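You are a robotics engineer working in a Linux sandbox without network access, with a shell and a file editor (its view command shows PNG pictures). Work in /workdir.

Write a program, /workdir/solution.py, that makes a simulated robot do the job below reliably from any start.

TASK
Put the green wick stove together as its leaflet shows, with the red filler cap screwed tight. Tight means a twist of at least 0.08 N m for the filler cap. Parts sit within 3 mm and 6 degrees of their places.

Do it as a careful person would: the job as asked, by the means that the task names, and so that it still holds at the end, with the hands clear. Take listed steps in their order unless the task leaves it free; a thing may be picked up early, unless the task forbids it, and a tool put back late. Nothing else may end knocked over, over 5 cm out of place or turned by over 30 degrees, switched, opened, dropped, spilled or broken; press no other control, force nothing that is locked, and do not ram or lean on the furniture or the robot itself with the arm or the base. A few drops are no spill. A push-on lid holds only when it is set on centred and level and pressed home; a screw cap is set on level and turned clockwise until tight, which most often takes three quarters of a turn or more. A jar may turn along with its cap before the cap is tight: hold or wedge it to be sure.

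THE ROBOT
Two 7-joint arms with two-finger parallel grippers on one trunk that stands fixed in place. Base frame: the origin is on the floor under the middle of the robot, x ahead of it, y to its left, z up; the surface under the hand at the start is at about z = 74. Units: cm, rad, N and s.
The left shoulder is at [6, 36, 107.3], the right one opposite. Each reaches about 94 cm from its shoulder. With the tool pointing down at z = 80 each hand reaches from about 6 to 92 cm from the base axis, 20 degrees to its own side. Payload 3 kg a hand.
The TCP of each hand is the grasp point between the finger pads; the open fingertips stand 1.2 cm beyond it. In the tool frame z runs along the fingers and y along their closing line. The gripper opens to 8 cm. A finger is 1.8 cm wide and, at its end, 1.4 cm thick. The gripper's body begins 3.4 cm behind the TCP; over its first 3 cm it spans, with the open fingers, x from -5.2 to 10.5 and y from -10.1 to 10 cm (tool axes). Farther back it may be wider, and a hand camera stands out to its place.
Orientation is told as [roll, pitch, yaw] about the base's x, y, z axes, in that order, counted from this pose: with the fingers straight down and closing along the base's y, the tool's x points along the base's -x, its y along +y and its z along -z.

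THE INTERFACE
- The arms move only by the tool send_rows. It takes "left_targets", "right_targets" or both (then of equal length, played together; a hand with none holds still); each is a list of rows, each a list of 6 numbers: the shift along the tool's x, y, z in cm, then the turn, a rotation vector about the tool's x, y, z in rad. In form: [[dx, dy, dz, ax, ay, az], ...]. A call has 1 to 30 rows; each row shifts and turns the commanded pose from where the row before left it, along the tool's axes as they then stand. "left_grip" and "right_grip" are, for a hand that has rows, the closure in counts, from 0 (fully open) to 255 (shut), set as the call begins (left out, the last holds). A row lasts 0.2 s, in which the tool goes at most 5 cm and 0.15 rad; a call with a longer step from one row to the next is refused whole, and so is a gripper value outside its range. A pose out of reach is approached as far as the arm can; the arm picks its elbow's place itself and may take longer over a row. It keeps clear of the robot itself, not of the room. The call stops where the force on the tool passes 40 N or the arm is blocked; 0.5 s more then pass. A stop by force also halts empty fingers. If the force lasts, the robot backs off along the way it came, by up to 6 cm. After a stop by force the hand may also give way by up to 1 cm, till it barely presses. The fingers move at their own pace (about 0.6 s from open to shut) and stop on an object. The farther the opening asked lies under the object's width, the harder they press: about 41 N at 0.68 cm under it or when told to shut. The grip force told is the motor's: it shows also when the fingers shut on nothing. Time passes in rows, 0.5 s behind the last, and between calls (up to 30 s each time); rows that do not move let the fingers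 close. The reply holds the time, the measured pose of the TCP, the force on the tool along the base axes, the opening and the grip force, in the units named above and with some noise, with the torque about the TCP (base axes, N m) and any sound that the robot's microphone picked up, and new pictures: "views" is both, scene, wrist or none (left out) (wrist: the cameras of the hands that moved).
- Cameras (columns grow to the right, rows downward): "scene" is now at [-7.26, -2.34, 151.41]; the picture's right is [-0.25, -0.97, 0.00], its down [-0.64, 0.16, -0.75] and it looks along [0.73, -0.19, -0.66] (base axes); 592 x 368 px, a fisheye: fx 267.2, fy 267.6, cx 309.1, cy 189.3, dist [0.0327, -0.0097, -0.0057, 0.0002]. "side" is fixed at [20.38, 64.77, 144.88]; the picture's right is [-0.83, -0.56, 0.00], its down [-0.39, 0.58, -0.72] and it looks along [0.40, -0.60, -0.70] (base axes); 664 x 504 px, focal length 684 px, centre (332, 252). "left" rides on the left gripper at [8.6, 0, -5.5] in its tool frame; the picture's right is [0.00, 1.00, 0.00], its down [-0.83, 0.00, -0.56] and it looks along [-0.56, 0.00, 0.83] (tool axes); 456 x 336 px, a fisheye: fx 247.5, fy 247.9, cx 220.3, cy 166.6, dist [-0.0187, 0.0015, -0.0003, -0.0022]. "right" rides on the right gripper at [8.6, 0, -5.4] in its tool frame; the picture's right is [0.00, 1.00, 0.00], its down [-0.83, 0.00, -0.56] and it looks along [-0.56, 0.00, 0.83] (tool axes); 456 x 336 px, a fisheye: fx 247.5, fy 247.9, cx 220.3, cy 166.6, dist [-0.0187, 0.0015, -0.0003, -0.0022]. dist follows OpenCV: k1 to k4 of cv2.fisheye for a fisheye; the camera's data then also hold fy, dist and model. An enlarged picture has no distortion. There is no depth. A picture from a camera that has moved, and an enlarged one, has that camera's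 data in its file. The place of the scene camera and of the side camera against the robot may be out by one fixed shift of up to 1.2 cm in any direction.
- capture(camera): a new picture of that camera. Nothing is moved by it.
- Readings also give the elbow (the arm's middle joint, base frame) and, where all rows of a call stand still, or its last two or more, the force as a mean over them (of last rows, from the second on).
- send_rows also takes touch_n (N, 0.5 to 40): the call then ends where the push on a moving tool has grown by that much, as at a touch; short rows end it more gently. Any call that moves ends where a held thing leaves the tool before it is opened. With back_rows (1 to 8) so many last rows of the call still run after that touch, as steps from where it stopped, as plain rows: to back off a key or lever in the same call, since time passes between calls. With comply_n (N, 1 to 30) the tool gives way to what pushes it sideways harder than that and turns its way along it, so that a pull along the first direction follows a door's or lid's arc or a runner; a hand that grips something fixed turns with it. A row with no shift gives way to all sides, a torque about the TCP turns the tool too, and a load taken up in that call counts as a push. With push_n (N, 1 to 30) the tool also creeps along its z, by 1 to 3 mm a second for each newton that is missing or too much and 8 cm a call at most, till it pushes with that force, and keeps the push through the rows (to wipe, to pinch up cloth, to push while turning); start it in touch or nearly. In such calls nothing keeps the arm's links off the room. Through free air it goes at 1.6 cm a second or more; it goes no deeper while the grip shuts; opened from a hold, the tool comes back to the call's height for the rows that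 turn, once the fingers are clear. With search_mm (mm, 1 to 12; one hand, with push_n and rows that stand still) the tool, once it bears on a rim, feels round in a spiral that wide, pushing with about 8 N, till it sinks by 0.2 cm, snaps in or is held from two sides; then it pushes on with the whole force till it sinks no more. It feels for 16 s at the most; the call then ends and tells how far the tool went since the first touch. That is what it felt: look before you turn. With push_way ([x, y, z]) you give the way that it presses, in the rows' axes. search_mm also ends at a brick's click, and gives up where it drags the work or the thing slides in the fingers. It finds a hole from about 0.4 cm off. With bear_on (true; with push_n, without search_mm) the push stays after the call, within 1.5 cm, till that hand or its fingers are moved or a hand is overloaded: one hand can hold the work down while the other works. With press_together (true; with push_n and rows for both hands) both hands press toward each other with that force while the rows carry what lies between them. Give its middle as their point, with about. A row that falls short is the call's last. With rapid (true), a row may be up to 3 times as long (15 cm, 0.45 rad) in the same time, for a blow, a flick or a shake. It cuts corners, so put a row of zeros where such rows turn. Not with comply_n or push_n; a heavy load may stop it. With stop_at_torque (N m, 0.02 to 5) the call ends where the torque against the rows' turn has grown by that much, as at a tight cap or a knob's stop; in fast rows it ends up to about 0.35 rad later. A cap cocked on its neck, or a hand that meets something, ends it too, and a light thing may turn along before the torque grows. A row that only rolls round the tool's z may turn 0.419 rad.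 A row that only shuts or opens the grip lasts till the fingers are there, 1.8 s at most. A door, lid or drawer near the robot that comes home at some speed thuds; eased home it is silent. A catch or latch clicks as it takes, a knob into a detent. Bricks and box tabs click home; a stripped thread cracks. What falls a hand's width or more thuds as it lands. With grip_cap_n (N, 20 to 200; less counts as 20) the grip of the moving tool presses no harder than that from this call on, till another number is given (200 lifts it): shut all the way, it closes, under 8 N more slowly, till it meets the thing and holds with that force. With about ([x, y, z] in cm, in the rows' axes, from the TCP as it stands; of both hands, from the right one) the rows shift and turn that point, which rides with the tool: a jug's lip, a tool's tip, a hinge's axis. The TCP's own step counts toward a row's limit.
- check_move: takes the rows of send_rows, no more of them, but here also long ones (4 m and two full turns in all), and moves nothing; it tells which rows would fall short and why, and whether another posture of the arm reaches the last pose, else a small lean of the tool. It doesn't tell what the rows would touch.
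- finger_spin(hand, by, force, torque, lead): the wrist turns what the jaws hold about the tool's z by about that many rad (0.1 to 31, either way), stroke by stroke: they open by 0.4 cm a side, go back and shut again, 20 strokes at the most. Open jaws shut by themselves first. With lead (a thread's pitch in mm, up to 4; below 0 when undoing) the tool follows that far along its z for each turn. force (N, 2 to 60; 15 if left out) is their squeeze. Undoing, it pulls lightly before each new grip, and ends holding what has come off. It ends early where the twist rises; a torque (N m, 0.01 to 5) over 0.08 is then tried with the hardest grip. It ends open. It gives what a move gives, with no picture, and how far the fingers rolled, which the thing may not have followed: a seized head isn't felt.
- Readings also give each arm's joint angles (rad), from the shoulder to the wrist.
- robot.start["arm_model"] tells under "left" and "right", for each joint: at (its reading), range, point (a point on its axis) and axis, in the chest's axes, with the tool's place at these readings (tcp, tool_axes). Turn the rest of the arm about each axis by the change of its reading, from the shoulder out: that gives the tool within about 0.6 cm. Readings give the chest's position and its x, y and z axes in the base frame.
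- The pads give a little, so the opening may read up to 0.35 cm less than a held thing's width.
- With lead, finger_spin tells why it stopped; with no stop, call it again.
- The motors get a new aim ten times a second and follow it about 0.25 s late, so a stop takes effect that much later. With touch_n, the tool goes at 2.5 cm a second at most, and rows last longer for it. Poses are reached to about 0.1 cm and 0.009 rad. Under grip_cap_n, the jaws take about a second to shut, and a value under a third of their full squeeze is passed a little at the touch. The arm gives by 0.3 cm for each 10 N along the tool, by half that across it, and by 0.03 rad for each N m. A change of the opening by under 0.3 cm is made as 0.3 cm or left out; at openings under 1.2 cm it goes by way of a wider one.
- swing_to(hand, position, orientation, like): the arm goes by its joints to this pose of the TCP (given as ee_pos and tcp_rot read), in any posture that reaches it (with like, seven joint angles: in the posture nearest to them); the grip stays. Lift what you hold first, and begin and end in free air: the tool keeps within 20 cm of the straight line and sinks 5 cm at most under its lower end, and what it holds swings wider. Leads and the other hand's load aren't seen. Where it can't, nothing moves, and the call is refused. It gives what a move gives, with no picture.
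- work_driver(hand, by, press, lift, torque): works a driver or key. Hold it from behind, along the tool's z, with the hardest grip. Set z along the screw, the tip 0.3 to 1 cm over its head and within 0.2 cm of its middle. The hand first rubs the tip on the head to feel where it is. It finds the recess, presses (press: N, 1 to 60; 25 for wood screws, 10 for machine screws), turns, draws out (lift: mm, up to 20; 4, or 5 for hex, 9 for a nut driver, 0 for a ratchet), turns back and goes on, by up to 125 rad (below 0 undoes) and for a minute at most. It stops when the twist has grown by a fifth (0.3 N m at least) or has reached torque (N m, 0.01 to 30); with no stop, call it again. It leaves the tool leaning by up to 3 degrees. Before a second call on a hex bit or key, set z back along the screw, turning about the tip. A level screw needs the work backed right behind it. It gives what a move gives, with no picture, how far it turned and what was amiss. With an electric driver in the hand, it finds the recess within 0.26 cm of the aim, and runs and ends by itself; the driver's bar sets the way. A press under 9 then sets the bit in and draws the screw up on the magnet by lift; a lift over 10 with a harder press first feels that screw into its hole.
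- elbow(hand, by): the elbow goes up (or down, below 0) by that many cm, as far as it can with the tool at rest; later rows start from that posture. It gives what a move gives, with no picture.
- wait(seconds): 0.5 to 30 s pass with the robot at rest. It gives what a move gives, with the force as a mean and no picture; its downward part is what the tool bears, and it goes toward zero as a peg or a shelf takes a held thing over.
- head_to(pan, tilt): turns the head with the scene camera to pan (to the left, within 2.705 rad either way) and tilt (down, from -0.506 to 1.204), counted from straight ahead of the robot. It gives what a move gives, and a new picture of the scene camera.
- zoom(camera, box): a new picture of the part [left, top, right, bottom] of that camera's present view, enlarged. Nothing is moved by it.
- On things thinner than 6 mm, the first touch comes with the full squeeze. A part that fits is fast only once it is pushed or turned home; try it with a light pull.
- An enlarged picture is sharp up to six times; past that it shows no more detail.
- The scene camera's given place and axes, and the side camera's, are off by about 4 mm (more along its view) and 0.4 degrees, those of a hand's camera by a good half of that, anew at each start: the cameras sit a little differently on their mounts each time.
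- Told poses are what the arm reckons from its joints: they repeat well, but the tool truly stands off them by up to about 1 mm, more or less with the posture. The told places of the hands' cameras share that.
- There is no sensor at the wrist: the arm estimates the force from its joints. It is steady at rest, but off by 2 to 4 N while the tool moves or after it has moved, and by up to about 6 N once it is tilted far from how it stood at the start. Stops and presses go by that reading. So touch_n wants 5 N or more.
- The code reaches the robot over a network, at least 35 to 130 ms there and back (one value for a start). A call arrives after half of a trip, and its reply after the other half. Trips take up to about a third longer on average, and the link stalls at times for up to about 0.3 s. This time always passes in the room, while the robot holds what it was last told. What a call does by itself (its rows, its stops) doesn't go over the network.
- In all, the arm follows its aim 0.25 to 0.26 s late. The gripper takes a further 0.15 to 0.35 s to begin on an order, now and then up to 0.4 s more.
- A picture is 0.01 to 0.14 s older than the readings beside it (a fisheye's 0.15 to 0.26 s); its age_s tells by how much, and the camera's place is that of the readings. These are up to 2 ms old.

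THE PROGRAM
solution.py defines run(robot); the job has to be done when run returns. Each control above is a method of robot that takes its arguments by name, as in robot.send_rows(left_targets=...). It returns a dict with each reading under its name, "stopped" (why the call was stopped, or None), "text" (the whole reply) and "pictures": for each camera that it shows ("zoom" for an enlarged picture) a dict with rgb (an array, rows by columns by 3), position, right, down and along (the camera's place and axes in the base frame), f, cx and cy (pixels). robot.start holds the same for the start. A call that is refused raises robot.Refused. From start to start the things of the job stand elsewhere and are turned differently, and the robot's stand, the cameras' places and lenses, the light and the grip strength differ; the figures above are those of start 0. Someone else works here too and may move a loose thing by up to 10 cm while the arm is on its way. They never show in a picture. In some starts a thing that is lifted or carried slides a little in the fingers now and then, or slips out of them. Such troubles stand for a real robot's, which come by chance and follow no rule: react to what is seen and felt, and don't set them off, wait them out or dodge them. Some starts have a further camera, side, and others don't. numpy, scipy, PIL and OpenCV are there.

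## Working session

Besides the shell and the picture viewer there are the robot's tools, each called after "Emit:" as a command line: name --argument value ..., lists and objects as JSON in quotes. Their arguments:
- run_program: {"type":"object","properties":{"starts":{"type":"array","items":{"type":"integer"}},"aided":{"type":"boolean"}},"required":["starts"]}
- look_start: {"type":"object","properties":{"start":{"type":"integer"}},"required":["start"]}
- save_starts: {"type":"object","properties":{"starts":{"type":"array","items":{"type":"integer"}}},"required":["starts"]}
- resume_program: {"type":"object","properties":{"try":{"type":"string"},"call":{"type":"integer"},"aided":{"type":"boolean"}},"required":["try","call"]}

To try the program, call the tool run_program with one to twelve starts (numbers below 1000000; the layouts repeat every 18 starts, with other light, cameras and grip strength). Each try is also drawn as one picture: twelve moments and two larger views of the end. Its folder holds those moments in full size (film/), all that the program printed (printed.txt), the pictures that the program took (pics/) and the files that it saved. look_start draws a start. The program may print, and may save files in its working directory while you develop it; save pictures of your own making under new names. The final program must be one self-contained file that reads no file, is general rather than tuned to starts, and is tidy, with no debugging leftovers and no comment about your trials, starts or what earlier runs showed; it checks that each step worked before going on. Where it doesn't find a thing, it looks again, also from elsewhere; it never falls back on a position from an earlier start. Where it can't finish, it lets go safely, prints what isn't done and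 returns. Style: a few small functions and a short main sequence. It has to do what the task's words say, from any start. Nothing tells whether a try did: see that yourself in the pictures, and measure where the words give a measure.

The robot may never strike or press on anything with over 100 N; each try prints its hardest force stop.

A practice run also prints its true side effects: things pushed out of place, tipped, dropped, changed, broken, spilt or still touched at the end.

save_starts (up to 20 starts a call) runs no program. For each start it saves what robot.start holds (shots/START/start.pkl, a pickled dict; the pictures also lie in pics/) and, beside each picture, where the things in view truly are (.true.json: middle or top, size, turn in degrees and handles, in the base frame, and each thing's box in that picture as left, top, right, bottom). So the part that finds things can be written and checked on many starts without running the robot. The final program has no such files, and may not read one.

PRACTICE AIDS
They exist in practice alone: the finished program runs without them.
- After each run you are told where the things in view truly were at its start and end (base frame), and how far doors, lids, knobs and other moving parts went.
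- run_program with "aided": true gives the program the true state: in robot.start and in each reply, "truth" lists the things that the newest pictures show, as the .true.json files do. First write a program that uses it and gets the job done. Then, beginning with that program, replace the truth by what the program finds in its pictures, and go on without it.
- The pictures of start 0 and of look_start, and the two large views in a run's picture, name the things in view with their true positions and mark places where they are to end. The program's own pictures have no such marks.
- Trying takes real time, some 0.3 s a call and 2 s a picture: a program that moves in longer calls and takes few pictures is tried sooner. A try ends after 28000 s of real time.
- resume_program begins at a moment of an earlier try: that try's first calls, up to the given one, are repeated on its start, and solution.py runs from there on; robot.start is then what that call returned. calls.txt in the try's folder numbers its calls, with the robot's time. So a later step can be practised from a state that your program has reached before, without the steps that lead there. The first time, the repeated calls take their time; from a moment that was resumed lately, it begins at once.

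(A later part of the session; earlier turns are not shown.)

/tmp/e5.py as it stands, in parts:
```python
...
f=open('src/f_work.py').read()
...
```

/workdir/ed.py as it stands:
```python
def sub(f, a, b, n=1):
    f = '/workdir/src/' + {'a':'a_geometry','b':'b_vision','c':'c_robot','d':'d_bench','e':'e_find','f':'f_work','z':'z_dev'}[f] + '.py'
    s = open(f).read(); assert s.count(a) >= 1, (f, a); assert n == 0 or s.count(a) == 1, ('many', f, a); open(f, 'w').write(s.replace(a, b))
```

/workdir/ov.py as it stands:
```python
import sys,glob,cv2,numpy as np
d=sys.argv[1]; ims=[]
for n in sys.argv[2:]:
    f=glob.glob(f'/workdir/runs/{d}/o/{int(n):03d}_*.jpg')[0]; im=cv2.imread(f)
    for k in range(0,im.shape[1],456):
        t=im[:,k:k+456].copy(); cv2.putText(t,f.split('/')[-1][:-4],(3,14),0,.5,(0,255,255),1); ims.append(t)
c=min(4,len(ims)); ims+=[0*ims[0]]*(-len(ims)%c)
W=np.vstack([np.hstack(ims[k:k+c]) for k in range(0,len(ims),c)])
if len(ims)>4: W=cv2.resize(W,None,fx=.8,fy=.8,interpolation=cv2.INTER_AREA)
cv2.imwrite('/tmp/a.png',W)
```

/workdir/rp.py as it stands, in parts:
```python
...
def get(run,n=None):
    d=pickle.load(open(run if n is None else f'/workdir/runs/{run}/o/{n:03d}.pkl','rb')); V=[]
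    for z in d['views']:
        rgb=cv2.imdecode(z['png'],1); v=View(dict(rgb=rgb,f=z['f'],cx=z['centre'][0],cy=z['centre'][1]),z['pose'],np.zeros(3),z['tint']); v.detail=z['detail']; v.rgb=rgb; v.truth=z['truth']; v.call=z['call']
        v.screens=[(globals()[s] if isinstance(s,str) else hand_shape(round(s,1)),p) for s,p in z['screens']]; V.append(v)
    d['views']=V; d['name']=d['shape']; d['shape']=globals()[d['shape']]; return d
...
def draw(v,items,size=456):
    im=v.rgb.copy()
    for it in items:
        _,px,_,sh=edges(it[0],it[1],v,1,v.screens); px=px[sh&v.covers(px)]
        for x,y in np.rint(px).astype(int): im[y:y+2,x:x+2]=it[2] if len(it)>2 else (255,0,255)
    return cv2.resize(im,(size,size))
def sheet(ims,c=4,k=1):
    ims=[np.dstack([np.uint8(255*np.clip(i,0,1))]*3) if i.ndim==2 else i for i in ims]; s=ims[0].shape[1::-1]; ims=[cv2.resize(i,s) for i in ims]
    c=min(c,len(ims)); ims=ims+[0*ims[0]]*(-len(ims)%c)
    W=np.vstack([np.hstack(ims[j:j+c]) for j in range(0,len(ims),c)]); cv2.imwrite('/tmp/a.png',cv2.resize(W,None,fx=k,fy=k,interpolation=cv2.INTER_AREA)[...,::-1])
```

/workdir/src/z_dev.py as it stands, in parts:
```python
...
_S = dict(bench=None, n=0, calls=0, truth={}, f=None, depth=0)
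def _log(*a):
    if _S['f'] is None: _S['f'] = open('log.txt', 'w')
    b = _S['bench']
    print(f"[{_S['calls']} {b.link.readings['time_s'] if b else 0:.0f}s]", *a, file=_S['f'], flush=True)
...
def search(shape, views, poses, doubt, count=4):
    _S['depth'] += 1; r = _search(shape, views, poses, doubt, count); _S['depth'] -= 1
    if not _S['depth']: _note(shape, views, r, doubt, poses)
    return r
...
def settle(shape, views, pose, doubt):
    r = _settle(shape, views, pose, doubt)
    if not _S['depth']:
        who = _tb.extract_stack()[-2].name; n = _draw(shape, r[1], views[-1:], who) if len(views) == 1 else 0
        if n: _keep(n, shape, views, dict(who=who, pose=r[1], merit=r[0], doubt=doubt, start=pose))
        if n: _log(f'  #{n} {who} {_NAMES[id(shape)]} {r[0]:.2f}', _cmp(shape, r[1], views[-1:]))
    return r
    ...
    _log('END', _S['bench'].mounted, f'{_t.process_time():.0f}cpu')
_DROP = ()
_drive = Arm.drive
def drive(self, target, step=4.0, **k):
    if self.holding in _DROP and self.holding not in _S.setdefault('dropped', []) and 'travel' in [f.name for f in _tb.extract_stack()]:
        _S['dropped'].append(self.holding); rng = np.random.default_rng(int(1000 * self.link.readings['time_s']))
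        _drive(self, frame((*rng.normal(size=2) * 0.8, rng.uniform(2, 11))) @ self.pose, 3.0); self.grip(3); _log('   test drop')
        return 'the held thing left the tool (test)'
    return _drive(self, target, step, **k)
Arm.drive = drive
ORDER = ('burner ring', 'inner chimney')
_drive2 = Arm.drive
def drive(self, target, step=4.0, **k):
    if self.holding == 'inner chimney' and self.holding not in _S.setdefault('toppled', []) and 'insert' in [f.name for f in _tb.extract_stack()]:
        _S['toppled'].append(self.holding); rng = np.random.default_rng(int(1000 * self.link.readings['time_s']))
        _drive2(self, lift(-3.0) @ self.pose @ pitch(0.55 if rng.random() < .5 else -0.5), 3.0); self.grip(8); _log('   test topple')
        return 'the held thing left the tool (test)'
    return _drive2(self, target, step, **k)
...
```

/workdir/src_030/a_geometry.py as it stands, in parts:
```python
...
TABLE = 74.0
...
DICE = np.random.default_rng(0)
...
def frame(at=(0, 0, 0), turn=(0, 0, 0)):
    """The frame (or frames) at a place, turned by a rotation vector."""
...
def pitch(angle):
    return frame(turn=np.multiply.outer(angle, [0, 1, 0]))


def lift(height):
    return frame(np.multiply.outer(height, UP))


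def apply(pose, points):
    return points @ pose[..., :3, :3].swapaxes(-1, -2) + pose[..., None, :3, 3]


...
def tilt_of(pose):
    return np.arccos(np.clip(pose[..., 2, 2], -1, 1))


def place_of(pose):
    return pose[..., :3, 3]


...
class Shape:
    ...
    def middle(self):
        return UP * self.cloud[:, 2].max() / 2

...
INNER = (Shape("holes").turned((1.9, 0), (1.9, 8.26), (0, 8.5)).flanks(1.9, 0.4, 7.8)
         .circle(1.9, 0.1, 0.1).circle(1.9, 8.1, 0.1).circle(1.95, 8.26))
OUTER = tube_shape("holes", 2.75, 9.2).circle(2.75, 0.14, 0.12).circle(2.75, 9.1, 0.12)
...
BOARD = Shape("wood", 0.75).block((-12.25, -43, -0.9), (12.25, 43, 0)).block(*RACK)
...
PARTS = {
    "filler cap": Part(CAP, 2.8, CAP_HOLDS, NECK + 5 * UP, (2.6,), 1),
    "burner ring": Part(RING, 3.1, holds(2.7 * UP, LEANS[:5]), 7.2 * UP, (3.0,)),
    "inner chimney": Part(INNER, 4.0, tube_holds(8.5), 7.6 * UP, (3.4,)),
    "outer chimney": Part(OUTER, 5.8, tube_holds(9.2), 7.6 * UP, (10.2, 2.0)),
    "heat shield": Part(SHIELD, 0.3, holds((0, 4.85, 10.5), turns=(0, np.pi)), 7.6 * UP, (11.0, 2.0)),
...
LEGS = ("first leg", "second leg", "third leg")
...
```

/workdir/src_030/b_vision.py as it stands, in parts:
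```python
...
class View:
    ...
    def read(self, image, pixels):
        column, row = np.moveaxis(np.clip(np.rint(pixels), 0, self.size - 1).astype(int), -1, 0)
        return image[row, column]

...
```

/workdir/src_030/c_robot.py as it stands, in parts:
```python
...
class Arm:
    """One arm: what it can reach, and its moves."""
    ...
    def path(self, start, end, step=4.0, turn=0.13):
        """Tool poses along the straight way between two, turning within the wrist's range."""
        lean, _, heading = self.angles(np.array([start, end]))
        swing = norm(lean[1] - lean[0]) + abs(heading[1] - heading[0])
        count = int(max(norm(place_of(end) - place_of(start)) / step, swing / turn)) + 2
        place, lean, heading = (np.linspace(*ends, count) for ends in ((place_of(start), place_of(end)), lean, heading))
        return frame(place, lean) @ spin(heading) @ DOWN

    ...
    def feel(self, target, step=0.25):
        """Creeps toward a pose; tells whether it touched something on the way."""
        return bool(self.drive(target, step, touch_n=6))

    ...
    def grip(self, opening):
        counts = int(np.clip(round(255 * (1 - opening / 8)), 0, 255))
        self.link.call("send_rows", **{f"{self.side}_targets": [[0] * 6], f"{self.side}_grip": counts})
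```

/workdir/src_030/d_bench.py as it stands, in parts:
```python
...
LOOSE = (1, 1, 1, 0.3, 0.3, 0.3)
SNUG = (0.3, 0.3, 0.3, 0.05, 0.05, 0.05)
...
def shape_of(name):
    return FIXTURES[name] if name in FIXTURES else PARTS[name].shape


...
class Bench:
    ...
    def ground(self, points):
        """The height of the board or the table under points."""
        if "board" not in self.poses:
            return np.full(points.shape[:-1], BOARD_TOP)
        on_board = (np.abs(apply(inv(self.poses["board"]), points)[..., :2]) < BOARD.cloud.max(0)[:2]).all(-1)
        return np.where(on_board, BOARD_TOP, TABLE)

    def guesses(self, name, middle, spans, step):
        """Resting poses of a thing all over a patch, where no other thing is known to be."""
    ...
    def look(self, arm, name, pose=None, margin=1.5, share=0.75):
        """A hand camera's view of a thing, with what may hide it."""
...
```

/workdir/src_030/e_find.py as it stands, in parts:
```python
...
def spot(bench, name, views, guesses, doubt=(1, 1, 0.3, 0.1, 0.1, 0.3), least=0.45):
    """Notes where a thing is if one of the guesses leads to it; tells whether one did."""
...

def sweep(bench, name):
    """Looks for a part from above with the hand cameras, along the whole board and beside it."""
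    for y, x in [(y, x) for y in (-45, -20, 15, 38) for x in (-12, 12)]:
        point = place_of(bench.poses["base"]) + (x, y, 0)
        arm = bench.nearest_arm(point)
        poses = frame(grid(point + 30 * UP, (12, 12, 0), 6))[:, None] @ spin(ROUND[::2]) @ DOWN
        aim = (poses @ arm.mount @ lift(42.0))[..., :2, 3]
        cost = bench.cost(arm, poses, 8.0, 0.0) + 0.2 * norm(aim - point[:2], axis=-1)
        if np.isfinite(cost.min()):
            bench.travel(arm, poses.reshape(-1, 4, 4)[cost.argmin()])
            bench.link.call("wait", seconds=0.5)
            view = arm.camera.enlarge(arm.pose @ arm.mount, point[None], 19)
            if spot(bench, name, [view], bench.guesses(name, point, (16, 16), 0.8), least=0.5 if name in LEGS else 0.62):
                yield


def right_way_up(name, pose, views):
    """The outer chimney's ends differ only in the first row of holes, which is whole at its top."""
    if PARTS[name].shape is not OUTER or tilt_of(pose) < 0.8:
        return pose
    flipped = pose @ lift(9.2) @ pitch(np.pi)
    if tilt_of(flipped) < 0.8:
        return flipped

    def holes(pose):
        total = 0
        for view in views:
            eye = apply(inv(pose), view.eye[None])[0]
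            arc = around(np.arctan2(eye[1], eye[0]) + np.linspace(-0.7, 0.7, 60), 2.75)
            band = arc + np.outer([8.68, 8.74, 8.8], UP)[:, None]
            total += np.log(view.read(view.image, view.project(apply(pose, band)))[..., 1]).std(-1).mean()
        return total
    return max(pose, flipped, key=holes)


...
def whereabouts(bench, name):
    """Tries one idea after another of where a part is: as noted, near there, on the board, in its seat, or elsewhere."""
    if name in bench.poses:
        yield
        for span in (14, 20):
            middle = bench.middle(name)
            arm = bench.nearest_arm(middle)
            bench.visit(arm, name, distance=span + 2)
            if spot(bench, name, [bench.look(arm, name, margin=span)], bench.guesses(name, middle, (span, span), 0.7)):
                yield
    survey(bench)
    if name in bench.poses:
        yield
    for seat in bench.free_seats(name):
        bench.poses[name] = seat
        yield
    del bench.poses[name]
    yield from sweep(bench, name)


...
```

```bash
cd /workdir; cp z_dev_clean.py src/z_dev.py; cat sim.py | head -60; echo ---; cat mc.py | head -40; echo ---; cat t22.py; grep -nE "#(4[6-9]|5[0-9]|6[0-9]) " runs/034_start9/log.txt | cut -c1-150
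```

```text
# offline planner check on the true layouts (no robot, can_pass always true)
from rp import *
import json
class FakeLink:
    def __init__(s,start): s.readings=dict(start); s.robot=s; s.start=start
    Refused=KeyError
def mkbench(s):
    start=pickle.load(open(f'shots/{s}/start.pkl','rb'))
    class R: pass
    r=R(); r.start=start; b=Bench(r); T={}
    for f in glob.glob(f'shots/{s}/pics/*.true.json'):
        for t in json.load(open(f))['things']: T[t['name']]=t
    for f in glob.glob(f'runs/01*_start{s}/o/0[0-6]*.pkl'):
        for v in pickle.load(open(f,'rb'))['views']:
            for t in v['truth'] or []: T.setdefault(t['name'],t)
    t=T['stove base']; base=frame([*t['centre'][:2],74.9],UP*np.radians(t['yaw']+90))
    b.poses['base']=b.poses['board']=base
    b.poses['leaflet']=frame(place_of(base)+(33,12,-.9))
    for k,l in enumerate(LEGS): b.poses[l]=base@frame(RACK_HOLES[k])
    for n in ORDER:
        if n in LEGS: continue
        if n not in T: print('  missing',n); continue
        t=T[n]; sh=shape_of(n); c=np.array(t['centre'])
        if t['tilt']>60: R_=spin(np.radians(YAW.get((s,n),t['yaw']+90)))@pitch(np.pi/2)
        elif t['tilt']>3: R_=base@frame(-place_of(base))@pitch(np.radians(t['tilt'])); R_[:3,3]=0
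        else: R_=spin(np.radians(t['yaw']+90))
        b.poses[n]=frame(c)@R_@frame(-sh.middle)
    return b
YAW={}
Arm.can_pass=lambda s,p:True
Bench.visit=lambda *a,**k:None
def simulate(b,names=ORDER):
    for n in names:
        if n not in b.poses: continue
        out=[]
        for k in range(8):
            t=time.time()
            way=plan(b,n,goals(b,n)); moved=False
            if not way:
                for o in ('heat shield','outer chimney'):
                    if o!=n and o not in b.mounted and norm(b.middle(o)-b.middle(n))<20:
                        sp=free_spots(b,o,[np.eye(4)],n); w=plan(b,o,[(sp,False)])
                        if w: b.poses[o]=w[2]; out.append(f'move {o[:5]} {place_of(w[2])[:2].round()}'); moved=True; break
                        out.append(f'(cannot move {o[:5]}, {len(sp)} spots)')
                if moved: continue
                try: st,sh=plan_push(b,b.nearest_arm(b.middle(n)),n)
                except Trouble as e: out.append('NO WAY'); break
                out.append(f"push {sh[:2].round()} lean {np.degrees(tilt_of(st@DOWN)):.0f} z {st[2,3]:.1f} {time.time()-t:.0f}s"); b.poses[n]=frame(sh-unit(sh))@b.poses[n]; continue
            arm,grip,goal,final=way
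            l=lambda p:round(float(np.degrees(tilt_of(p@DOWN))))
            out.append(f"{arm.side[0]}{l(b.poses[n]@grip)}>{l(goal@grip)} g{place_of(grip)[2]:.1f}"+('' if final else f' to {place_of(goal)[:2].round()} t{np.degrees(tilt_of(goal)):.0f}')+(f' {time.time()-t:.0f}s' if time.time()-t>5 else ''))
            b.poses[n]=goal if tilt_of(goal)>.8 or final else frame((*place_of(goal)[:2],BOARD_TOP))
            if final: break
        b.mounted.append(n)
        yield n,out
if __name__=='__main__':
  for s in map(int,sys.argv[1:]):
    b=mkbench(s); print(s,place_of(b.poses['base'])[:2],' | '.join(f"{n.split()[0][:3]} "+', '.join(o) for n,o in simulate(b)),flush=True)
---
# offline: how often does a fallen part have no feasible plan?
from sim import *
def upto(b,name):
    for n in ORDER:
        if n==name: break
        b.poses[n]=b.free_seats(n)[0]; b.mounted.append(n)
def clear(b,name,pose):
    body=apply(pose,shape_of(name).cloud); low=body[:,2].min()
    o=b.cloud(body.mean(0),30,but=(name,)); o=o[o[:,2]>low+.2]
    return cKDTree(o).query(body)[0].min() if len(o) else 9
def fallen(b,name,rng):
    sh=shape_of(name); src=b.middle(name); R=rests(sh); lying=R[np.abs(R[:,2,2])<.05]
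    for _ in range(200):
        way=spin(rng.uniform(0,6.3))@(lying[0] if len(lying) and (sh in(INNER,OUTER,LEG) or rng.random()<.4) else R[0])
        p=src+(b.middle('base')-src)*rng.uniform(0,.3)+np.r_[rng.normal(size=2)*3,0]
        put=lambda p:(lambda q:lift(b.ground(apply(q,sh.cloud)).max())@q)(frame((*p[:2],0))@way)
        if clear(b,name,put(p))<.45: continue
        if tilt_of(way)>.8:
            d=np.cross(way[:3,2],UP)*rng.choice([-1,1])
            for k in range(int(rng.uniform(0,8)/.2)):
                if clear(b,name,put(p+.2*d))<.4: break
                p=p+.2*d
        return put(p)
def scenes(layouts,names,n):
    for s in layouts:
        for name in names:
            for k in range(n):
                b=mkbench(s)
                if any(x not in b.poses for x in ORDER): continue
                upto(b,name); p=fallen(b,name,np.random.default_rng([s,k,ORDER.index(name)]))
                if p is None: continue
                b.poses[name]=p; yield s,name,k,b
if __name__=='__main__':
    part=int(sys.argv[1]); res={}
    for s,name,k,b in scenes(range(part,18,2),('inner chimney','outer chimney','first leg','second leg'),3):
        p0=b.poses[name]; c=clear(b,name,p0); t=time.time()
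        out=list(simulate(b,[name]))[0][1]
        res.setdefault(name,[]).append(out[-1]=='NO WAY')
        if out[-1]=='NO WAY' or len(out)==5 or any('push' in o for o in out): print(s,name,k,(inv(b.poses['board'])@p0@frame(shape_of(name).middle))[:3,3].round(1),'axis',p0[:3,2].round(1),f'gap {c:.1f}',out,flush=True)
    print({n:f'{sum(r)}/{len(r)}' for n,r in res.items()})
---
# true offsets from their places of the mounted parts at the end of runs (mm)
import glob,pickle,sys,numpy as np
np.set_printoptions(precision=1,suppress=True,linewidth=200)
for run in sorted(r for p in sys.argv[1:] for r in glob.glob(f'runs/{p}*_start*')):
    try: L=open(run+'/log.txt').read()
    except: continue
    T={}; legs={}
    for f in sorted(glob.glob(run+'/o/*.pkl')):
        for v in pickle.load(open(f,'rb'))['views']:
            for t in v['truth'] or []:
                T[t['name']]=t
                if t['name']=='stove leg' and t['centre'][2]>87 and 'stove base' in T:
                    d=np.subtract(t['centre'],T['stove base']['centre']); a=np.degrees(np.arctan2(d[1],d[0]))-T['stove base']['yaw']-90
                    legs[round(a/120)%3]=t
    b=T['stove base']; out=[]; y=np.radians(b['yaw']+90); Rm=np.array([[np.cos(y),np.sin(y)],[-np.sin(y),np.cos(y)]])
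    for n in ('filler cap','burner ring','inner chimney','outer chimney','heat shield','pan support'):
        s=T.get(n)
        if not s or s['centre'][2]<80.5: out.append(n[:3]+'   -'); continue
        off=np.array(s['centre'][:2])-b['centre'][:2]
        if n=='pan support': a=np.radians(s['yaw']+90); off-=.9*np.array([np.cos(a),np.sin(a)])
        off=Rm@off+((7.4,0) if n=='filler cap' else 0)
        out.append(f'{n[:3]} {10*np.hypot(*off):.1f}'+(f' {10*off}' if n[0] in 'hp' else ''))
    out.append('legs '+' '.join(f"{10*np.hypot(*(Rm@np.subtract(t['centre'],b['centre'])[:2]-8*np.array([np.cos(k*2.0944),np.sin(k*2.0944)]))):.1f}" for k,t in sorted(legs.items())))
    print(run[5:],' | '.join(out))
76:[209 357s]   #46 track_base stove base 0.56 [47.93 -4.68 79.3 ] tilt 0.1 err [ 0.03  0.02 -0.  ] true tilt 0
77:[209 357s]   #47 inspect inner chimney 0.00 [46.82  1.38 76.76] tilt 87.7 err [ 1.02  2.18 -8.34] true tilt 99
78:[209 357s]   #48 inspect inner chimney 0.11 [45.36  0.11 79.22] tilt 88.5 err [-0.44  0.91 -5.88] true tilt 99
79:[213 362s]   #49 spot inner chimney 0.39 [ 58.19 -12.8   79.61] tilt 11.2 err [ 12.39 -12.    -5.49] true tilt 99
80:[216 365s]   #50 spot inner chimney 0.48 [ 59.73 -18.3   79.45] tilt 13.3 err [ 13.93 -17.5   -5.65] true tilt 99
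81:[227 390s]   #51 inspect inner chimney 0.23 [ 58.18 -17.98  79.79] tilt 14.1 err [ 12.38 -17.18  -5.31] true tilt 99
82:[227 390s]   #52 inspect inner chimney 0.53 [ 60.1  -21.57  79.85] tilt 20.4 err [ 14.3  -20.77  -5.25] true tilt 99
83:[227 390s]   #53 inspect inner chimney 0.29 [ 60.87 -16.99  78.33] tilt 16.7 err [ 15.07 -16.19  -6.77] true tilt 99
84:[234 402s]   #54 inspect inner chimney 0.38 [ 59.57 -21.44  79.87] tilt 15.2 err [ 13.77 -20.64  -5.23] true tilt 99
85:[234 402s]   #55 inspect inner chimney 0.60 [ 59.29 -22.16  82.27] tilt 9.8 err [ 13.49 -21.36  -2.83] true tilt 99
86:[244 413s]   #56 spot stove leaflet 0.66 [77.04 10.01 87.24] tilt 0.1
87:[244 413s]   #57 spot heat shield 0.89 [ 59.17 -38.79  79.59] tilt 0.6 err [ 0.57 -0.29 -0.51] true tilt 0
88:[244 413s]   #58 spot stove leg 0.51 [ 39.86 -30.83  82.47] tilt 1.4 err [-0.54  0.27 -0.03] true tilt 6
89:[244 413s]   #59 spot stove leg 0.73 [ 40.14 -36.67  82.46] tilt 0.7 err [ 0.14 -0.17 -0.04] true tilt 0
90:[244 413s]   #60 spot stove leg 0.75 [ 40.19 -42.5   82.5 ] tilt 1.4 err [ 0.19 -0.2  -0.  ] true tilt 0
91:[244 413s]   #61 spot outer chimney 0.81 [ 59.16 -21.07  80.12] tilt 0.8 err [-0.74  0.23  0.62] true tilt 0
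92:[244 413s]   #62 spot inner chimney 0.05 [ 63.38 -22.01  78.43] tilt 21.0 err [ 17.58 -21.21  -6.67] true tilt 99
93:[244 413s]   #63 spot pan support 0.78 [51.73 32.35 76.2 ] tilt 0.4 err [-0.16  0.06  0.1 ] true tilt 0
94:[244 413s]   #64 spot filler cap 0.88 [36.3  25.38 75.58] tilt 1.4 err [ 0.    0.08 -0.12] true tilt 0
96:[254 440s]   #65 track_base stove base 0.68 [47.91 -4.68 79.3 ] tilt 0.1 err [ 0.01  0.02 -0.  ] true tilt 0
97:[254 440s]   #66 inspect inner chimney 0.30 [47.21 -4.07 85.79] tilt 6.4 err [ 1.41 -3.27  0.69] true tilt 99
98:[254 440s]   #67 inspect inner chimney 0.36 [48.09 -4.66 85.87] tilt 35.3 err [ 2.29 -3.86  0.77] true tilt 99
99:[260 457s]   #68 spot inner chimney 0.51 [ 19.5  -38.28  76.41] tilt 83.5 err [-26.3  -37.48  -8.69] true tilt 99
100:[264 462s]   #69 spot inner chimney 0.48 [ 55.81 -60.14  78.58] tilt 23.4 err [ 10.01 -59.34  -6.52] true tilt 99
```

```bash
cd /workdir; cat rp.py; python - <<'EOF'
from ed import sub
sub('f', "    arm.feel(frame(shift) @ start, 0.3)\n", "    arm.drive(frame(shift) @ start, 0.3, touch_n=15)\n")
sub('d', '''    def headroom(self, name, pose):''', '''    def perches(self, name, middle, span, count=60000):
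        """Poses of a thing all over a patch and at any tilt, each lowered till it bears on what is under it."""
        shape, relief = shape_of(name), np.full((400, 400), TABLE)
        cloud = self.cloud(middle, 2 * span, but=(name,))
        np.maximum.at(relief, tuple(np.rint(cloud[:, :2]).astype(int).T), cloud[:, 2])
        turns = Rotation.from_quat(DICE.normal(size=(count, 4))).as_rotvec()
        poses = frame(middle + DICE.uniform(-span, span, (count, 3)), turns) @ frame(-shape.middle)
        points = apply(poses, shape.sample)
        under = np.maximum(relief[tuple(np.rint(points[..., :2].transpose(2, 0, 1)).astype(int))], self.ground(points))
        return lift((under - points[..., 2]).max(1)) @ poses

    def headroom(self, name, pose):''')
EOF
python ov.py 034_start9 46 65
```

```text
# replay helper for o/NNN.pkl
import sys,glob,time,pickle,numpy as np,cv2
np.set_printoptions(precision=2,suppress=True,linewidth=200)
for f in sorted(glob.glob('/workdir/src/[a-f]_*.py')): exec(compile(open(f).read(),f,'exec'))
NAMES = {'BASE': 'stove base', 'CAP': 'filler cap', 'RING': 'burner ring', 'INNER': 'inner chimney', 'OUTER': 'outer chimney', 'SHIELD': 'heat shield', 'LEG': 'stove leg', 'SUPPORT': 'pan support'}
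def get(run,n=None):
    d=pickle.load(open(run if n is None else f'/workdir/runs/{run}/o/{n:03d}.pkl','rb')); V=[]
    for z in d['views']:
        rgb=cv2.imdecode(z['png'],1); v=View(dict(rgb=rgb,f=z['f'],cx=z['centre'][0],cy=z['centre'][1]),z['pose'],np.zeros(3),z['tint']); v.detail=z['detail']; v.rgb=rgb; v.truth=z['truth']; v.call=z['call']
        v.screens=[(globals()[s] if isinstance(s,str) else hand_shape(round(s,1)),p) for s,p in z['screens']]; V.append(v)
    d['views']=V; d['name']=d['shape']; d['shape']=globals()[d['shape']]; return d
def truth(d,pose=None):
    c=apply(d['pose'] if pose is None else pose,d['shape'].middle[None])[0]
    T=[t for v in d['views'] for t in (v.truth or []) if t['name']==NAMES.get(d['name'])][::-1]
    return min(T,key=lambda t:round(norm(c-t['centre']))) if T else None
def draw(v,items,size=456):
    im=v.rgb.copy()
    for it in items:
        _,px,_,sh=edges(it[0],it[1],v,1,v.screens); px=px[sh&v.covers(px)]
        for x,y in np.rint(px).astype(int): im[y:y+2,x:x+2]=it[2] if len(it)>2 else (255,0,255)
    return cv2.resize(im,(size,size))
def sheet(ims,c=4,k=1):
    ims=[np.dstack([np.uint8(255*np.clip(i,0,1))]*3) if i.ndim==2 else i for i in ims]; s=ims[0].shape[1::-1]; ims=[cv2.resize(i,s) for i in ims]
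    c=min(c,len(ims)); ims=ims+[0*ims[0]]*(-len(ims)%c)
    W=np.vstack([np.hstack(ims[j:j+c]) for j in range(0,len(ims),c)]); cv2.imwrite('/tmp/a.png',cv2.resize(W,None,fx=k,fy=k,interpolation=cv2.INTER_AREA)[...,::-1])
```

View /tmp/a.png

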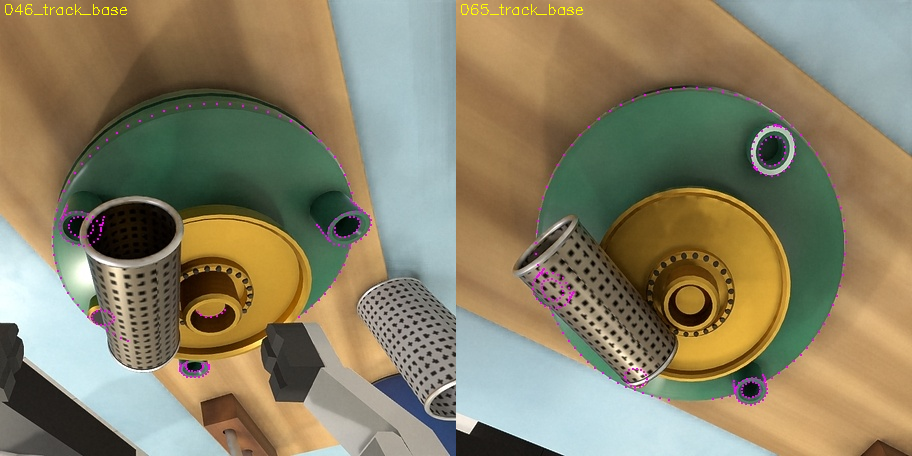

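```bash
cd /workdir; cat > t32.py <<'EOF'
from rp import *
A,B=get('034_start9',46),get('034_start9',65)
V=A['views']+B['views']; scr=get('034_start9',66)['views'][0].screens[1:]
class FB(Bench):
    def __init__(s): s.arms=[]; s.poses={'board':[p for sh,p in scr if sh is BOARD][0]}
    def bodies(s,but=()): return scr
b=FB(); mid=place_of(B['pose'])
for v in V: v.screens=scr; v.share=.75
for k in range(6):
    t=time.time(); G=b.perches('inner chimney',mid,15); t1=time.time()
    m,p=search(INNER,V,G,LOOSE); print(round(m,2),apply(p,INNER.middle[None]),np.degrees(tilt_of(p)).round(),round(t1-t,1),round(time.time()-t1,1))
sheet([draw(v,[(INNER,p)]) for v in V])
EOF
python t32.py
```

```text
0.76 [[45.81 -0.57 85.04]] 82.0 0.3 1.0
0.78 [[45.71 -0.81 85.05]] 98.0 0.2 0.9
0.78 [[45.67 -0.8  84.94]] 99.0 0.3 0.9
0.75 [[45.78 -0.58 84.94]] 82.0 0.2 0.9
0.77 [[45.67 -0.8  84.94]] 99.0 0.3 0.9
0.77 [[45.69 -0.81 84.97]] 99.0 0.2 0.9
```

```bash
cd /workdir; python - <<'EOF'
from ed import sub
sub('d', '''        poses = frame(middle + DICE.uniform(-span, span, (count, 3)), turns) @ frame(-shape.middle)
        points''', '''        poses = frame(middle + DICE.uniform(-span, span, (count, 3)), turns) @ frame(-shape.middle)
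        poses = poses[tilt_of(poses) < 2.2]
        points''')
sub('e', '''def sweep(bench, name):''', '''def sightings(bench, name, view, middle, span, least):
    """Tries the likeliest poses of a part in a wide view: resting on the ground, or perched on other things."""
    if spot(bench, name, [view], bench.guesses(name, middle, (span, span), 0.7), least=least):
        yield
    if spot(bench, name, [view], bench.perches(name, middle, span), LOOSE, max(least, 0.55)):
        yield


def sweep(bench, name):''')
sub('e', '''            if spot(bench, name, [view], bench.guesses(name, point, (16, 16), 0.8), least=0.5 if name in LEGS else 0.62):
                yield
''', '''            yield from sightings(bench, name, view, point, 16, 0.5 if name in LEGS else 0.62)
''')
sub('e', '''            if spot(bench, name, [bench.look(arm, name, margin=span)], bench.guesses(name, middle, (span, span), 0.7)):
                yield
''', '''            yield from sightings(bench, name, bench.look(arm, name, margin=span), middle, span, 0.45)
''')
sub('e', '''    """The outer chimney's ends differ only in the first row of holes, which is whole at its top."""
    if PARTS[name].shape is not OUTER or tilt_of(pose) < 0.8:
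        return pose
    flipped = pose @ lift(9.2) @ pitch(np.pi)
    if tilt_of(flipped) < 0.8:
        return flipped
''', '''    """Tells a lying part's top from its foot; the outer chimney's only by the first row of holes, whole at its top."""
    shape = shape_of(name)
    flipped = pose @ frame(2 * shape.middle) @ pitch(np.pi)
    if tilt_of(pose) < 0.8:
        return pose
    if shape is not OUTER:
        return max(settle(shape, views, pose, SNUG), settle(shape, views, flipped, SNUG), key=merit_of)[1]
    if tilt_of(flipped) < 0.8:
        return flipped
''')
EOF
cat > t32.py <<'EOF'
from rp import *
scr=get('034_start9',66)['views'][0].screens[1:]
class FB(Bench):
    def __init__(s): s.arms=[]; s.poses={'board':[p for sh,p in scr if sh is BOARD][0]}
    def bodies(s,but=()): return scr
b=FB(); ims=[]
C=get('034_start9',66)['views']
for n,span in ((49,14),(50,20)):
    V=get('034_start9',n)['views']
    for k in range(4):
        t=time.time(); G=b.perches('inner chimney',np.array([46.,0,78]),span); t1=time.time()
        m,p=search(INNER,V,G,LOOSE); print(n,round(m,2),apply(p,INNER.middle[None]),np.degrees(tilt_of(p)).round(),round(t1-t,1),round(time.time()-t1,1))
    ims.append(draw(V[0],[(INNER,p)]))
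sheet(ims)
EOF
python t32.py
```

```text
49 0.79 [[45.81 -0.67 84.9 ]] 83.0 0.3 0.5
49 0.82 [[45.7  -0.88 84.94]] 98.0 0.2 0.5
49 0.81 [[45.7  -0.88 84.93]] 98.0 0.2 0.5
49 0.8 [[45.81 -0.67 84.91]] 83.0 0.2 0.4
50 0.75 [[45.67 -0.85 84.85]] 98.0 0.2 0.5
50 0.77 [[45.79 -0.63 84.83]] 83.0 0.2 0.4
50 0.73 [[45.62 -0.99 84.55]] 96.0 0.2 0.4
50 0.77 [[45.79 -0.61 84.89]] 82.0 0.3 0.4
```

View /tmp/a.png

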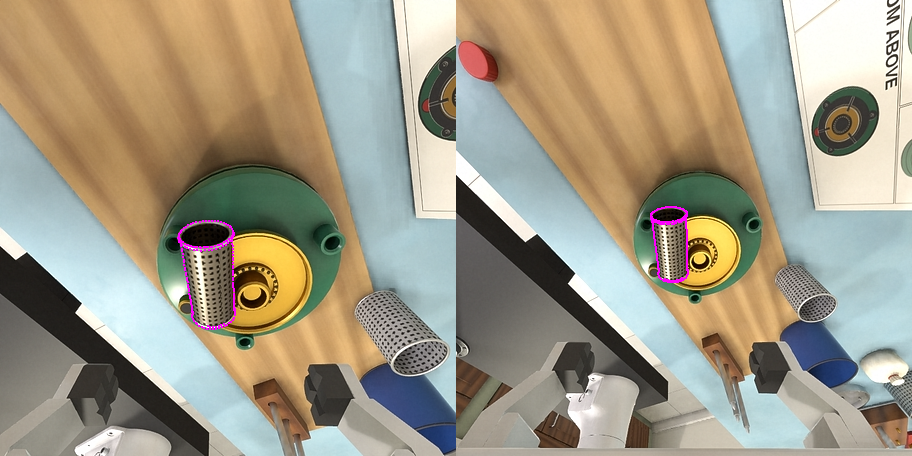

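```bash
cd /workdir; python - <<'EOF'
s=open('z_dev_clean.py').read()
s=s[:s.index('_DROP = ()')]
open('z_dev_clean.py','w').write(s)
open('z_drop.py','w').write('''_drive = Arm.drive
def drive(self, target, step=4.0, **k):
    if 'drops' not in _S:
        _S['rng'] = np.random.default_rng(int(self.link.robot.start['pictures']['scene']['rgb'].sum()) + 1)
        _S['drops'] = list(_S['rng'].choice(ORDER, 3, replace=False)); _log('drops', _S['drops'])
    st = [f.name for f in _tb.extract_stack()]
    if self.holding in _S['drops'] and 'travel' in st and 'insert' in st and norm((place_of(target) - place_of(self.pose))[:2]) > 6:
        _S['drops'].remove(self.holding); way = self.path(self.pose, target, 0.5); u = _S['rng'].uniform(0.05, 1)
        _drive(self, way[int(u * (len(way) - 1))], step); self.grip(min(PARTS[self.holding].width + 2, 8)); _log('   test drop', self.holding, f'{u:.2f}', place_of(self.pose @ self.held) - place_of(_S['bench'].poses['base']))
        return 'the held thing left the tool (test)'
    return _drive(self, target, step, **k)
Arm.drive = drive
''')
EOF
cat z_dev_clean.py z_drop.py > src/z_dev.py; ./mk.sh
```

```text
ok 0.3 {'filler cap': 59, 'burner ring': 15, 'inner chimney': 79, 'outer chimney': 68, 'heat shield': 54, 'pan support': 20, 'first leg': 65, 'second leg': 65, 'third leg': 65}
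```

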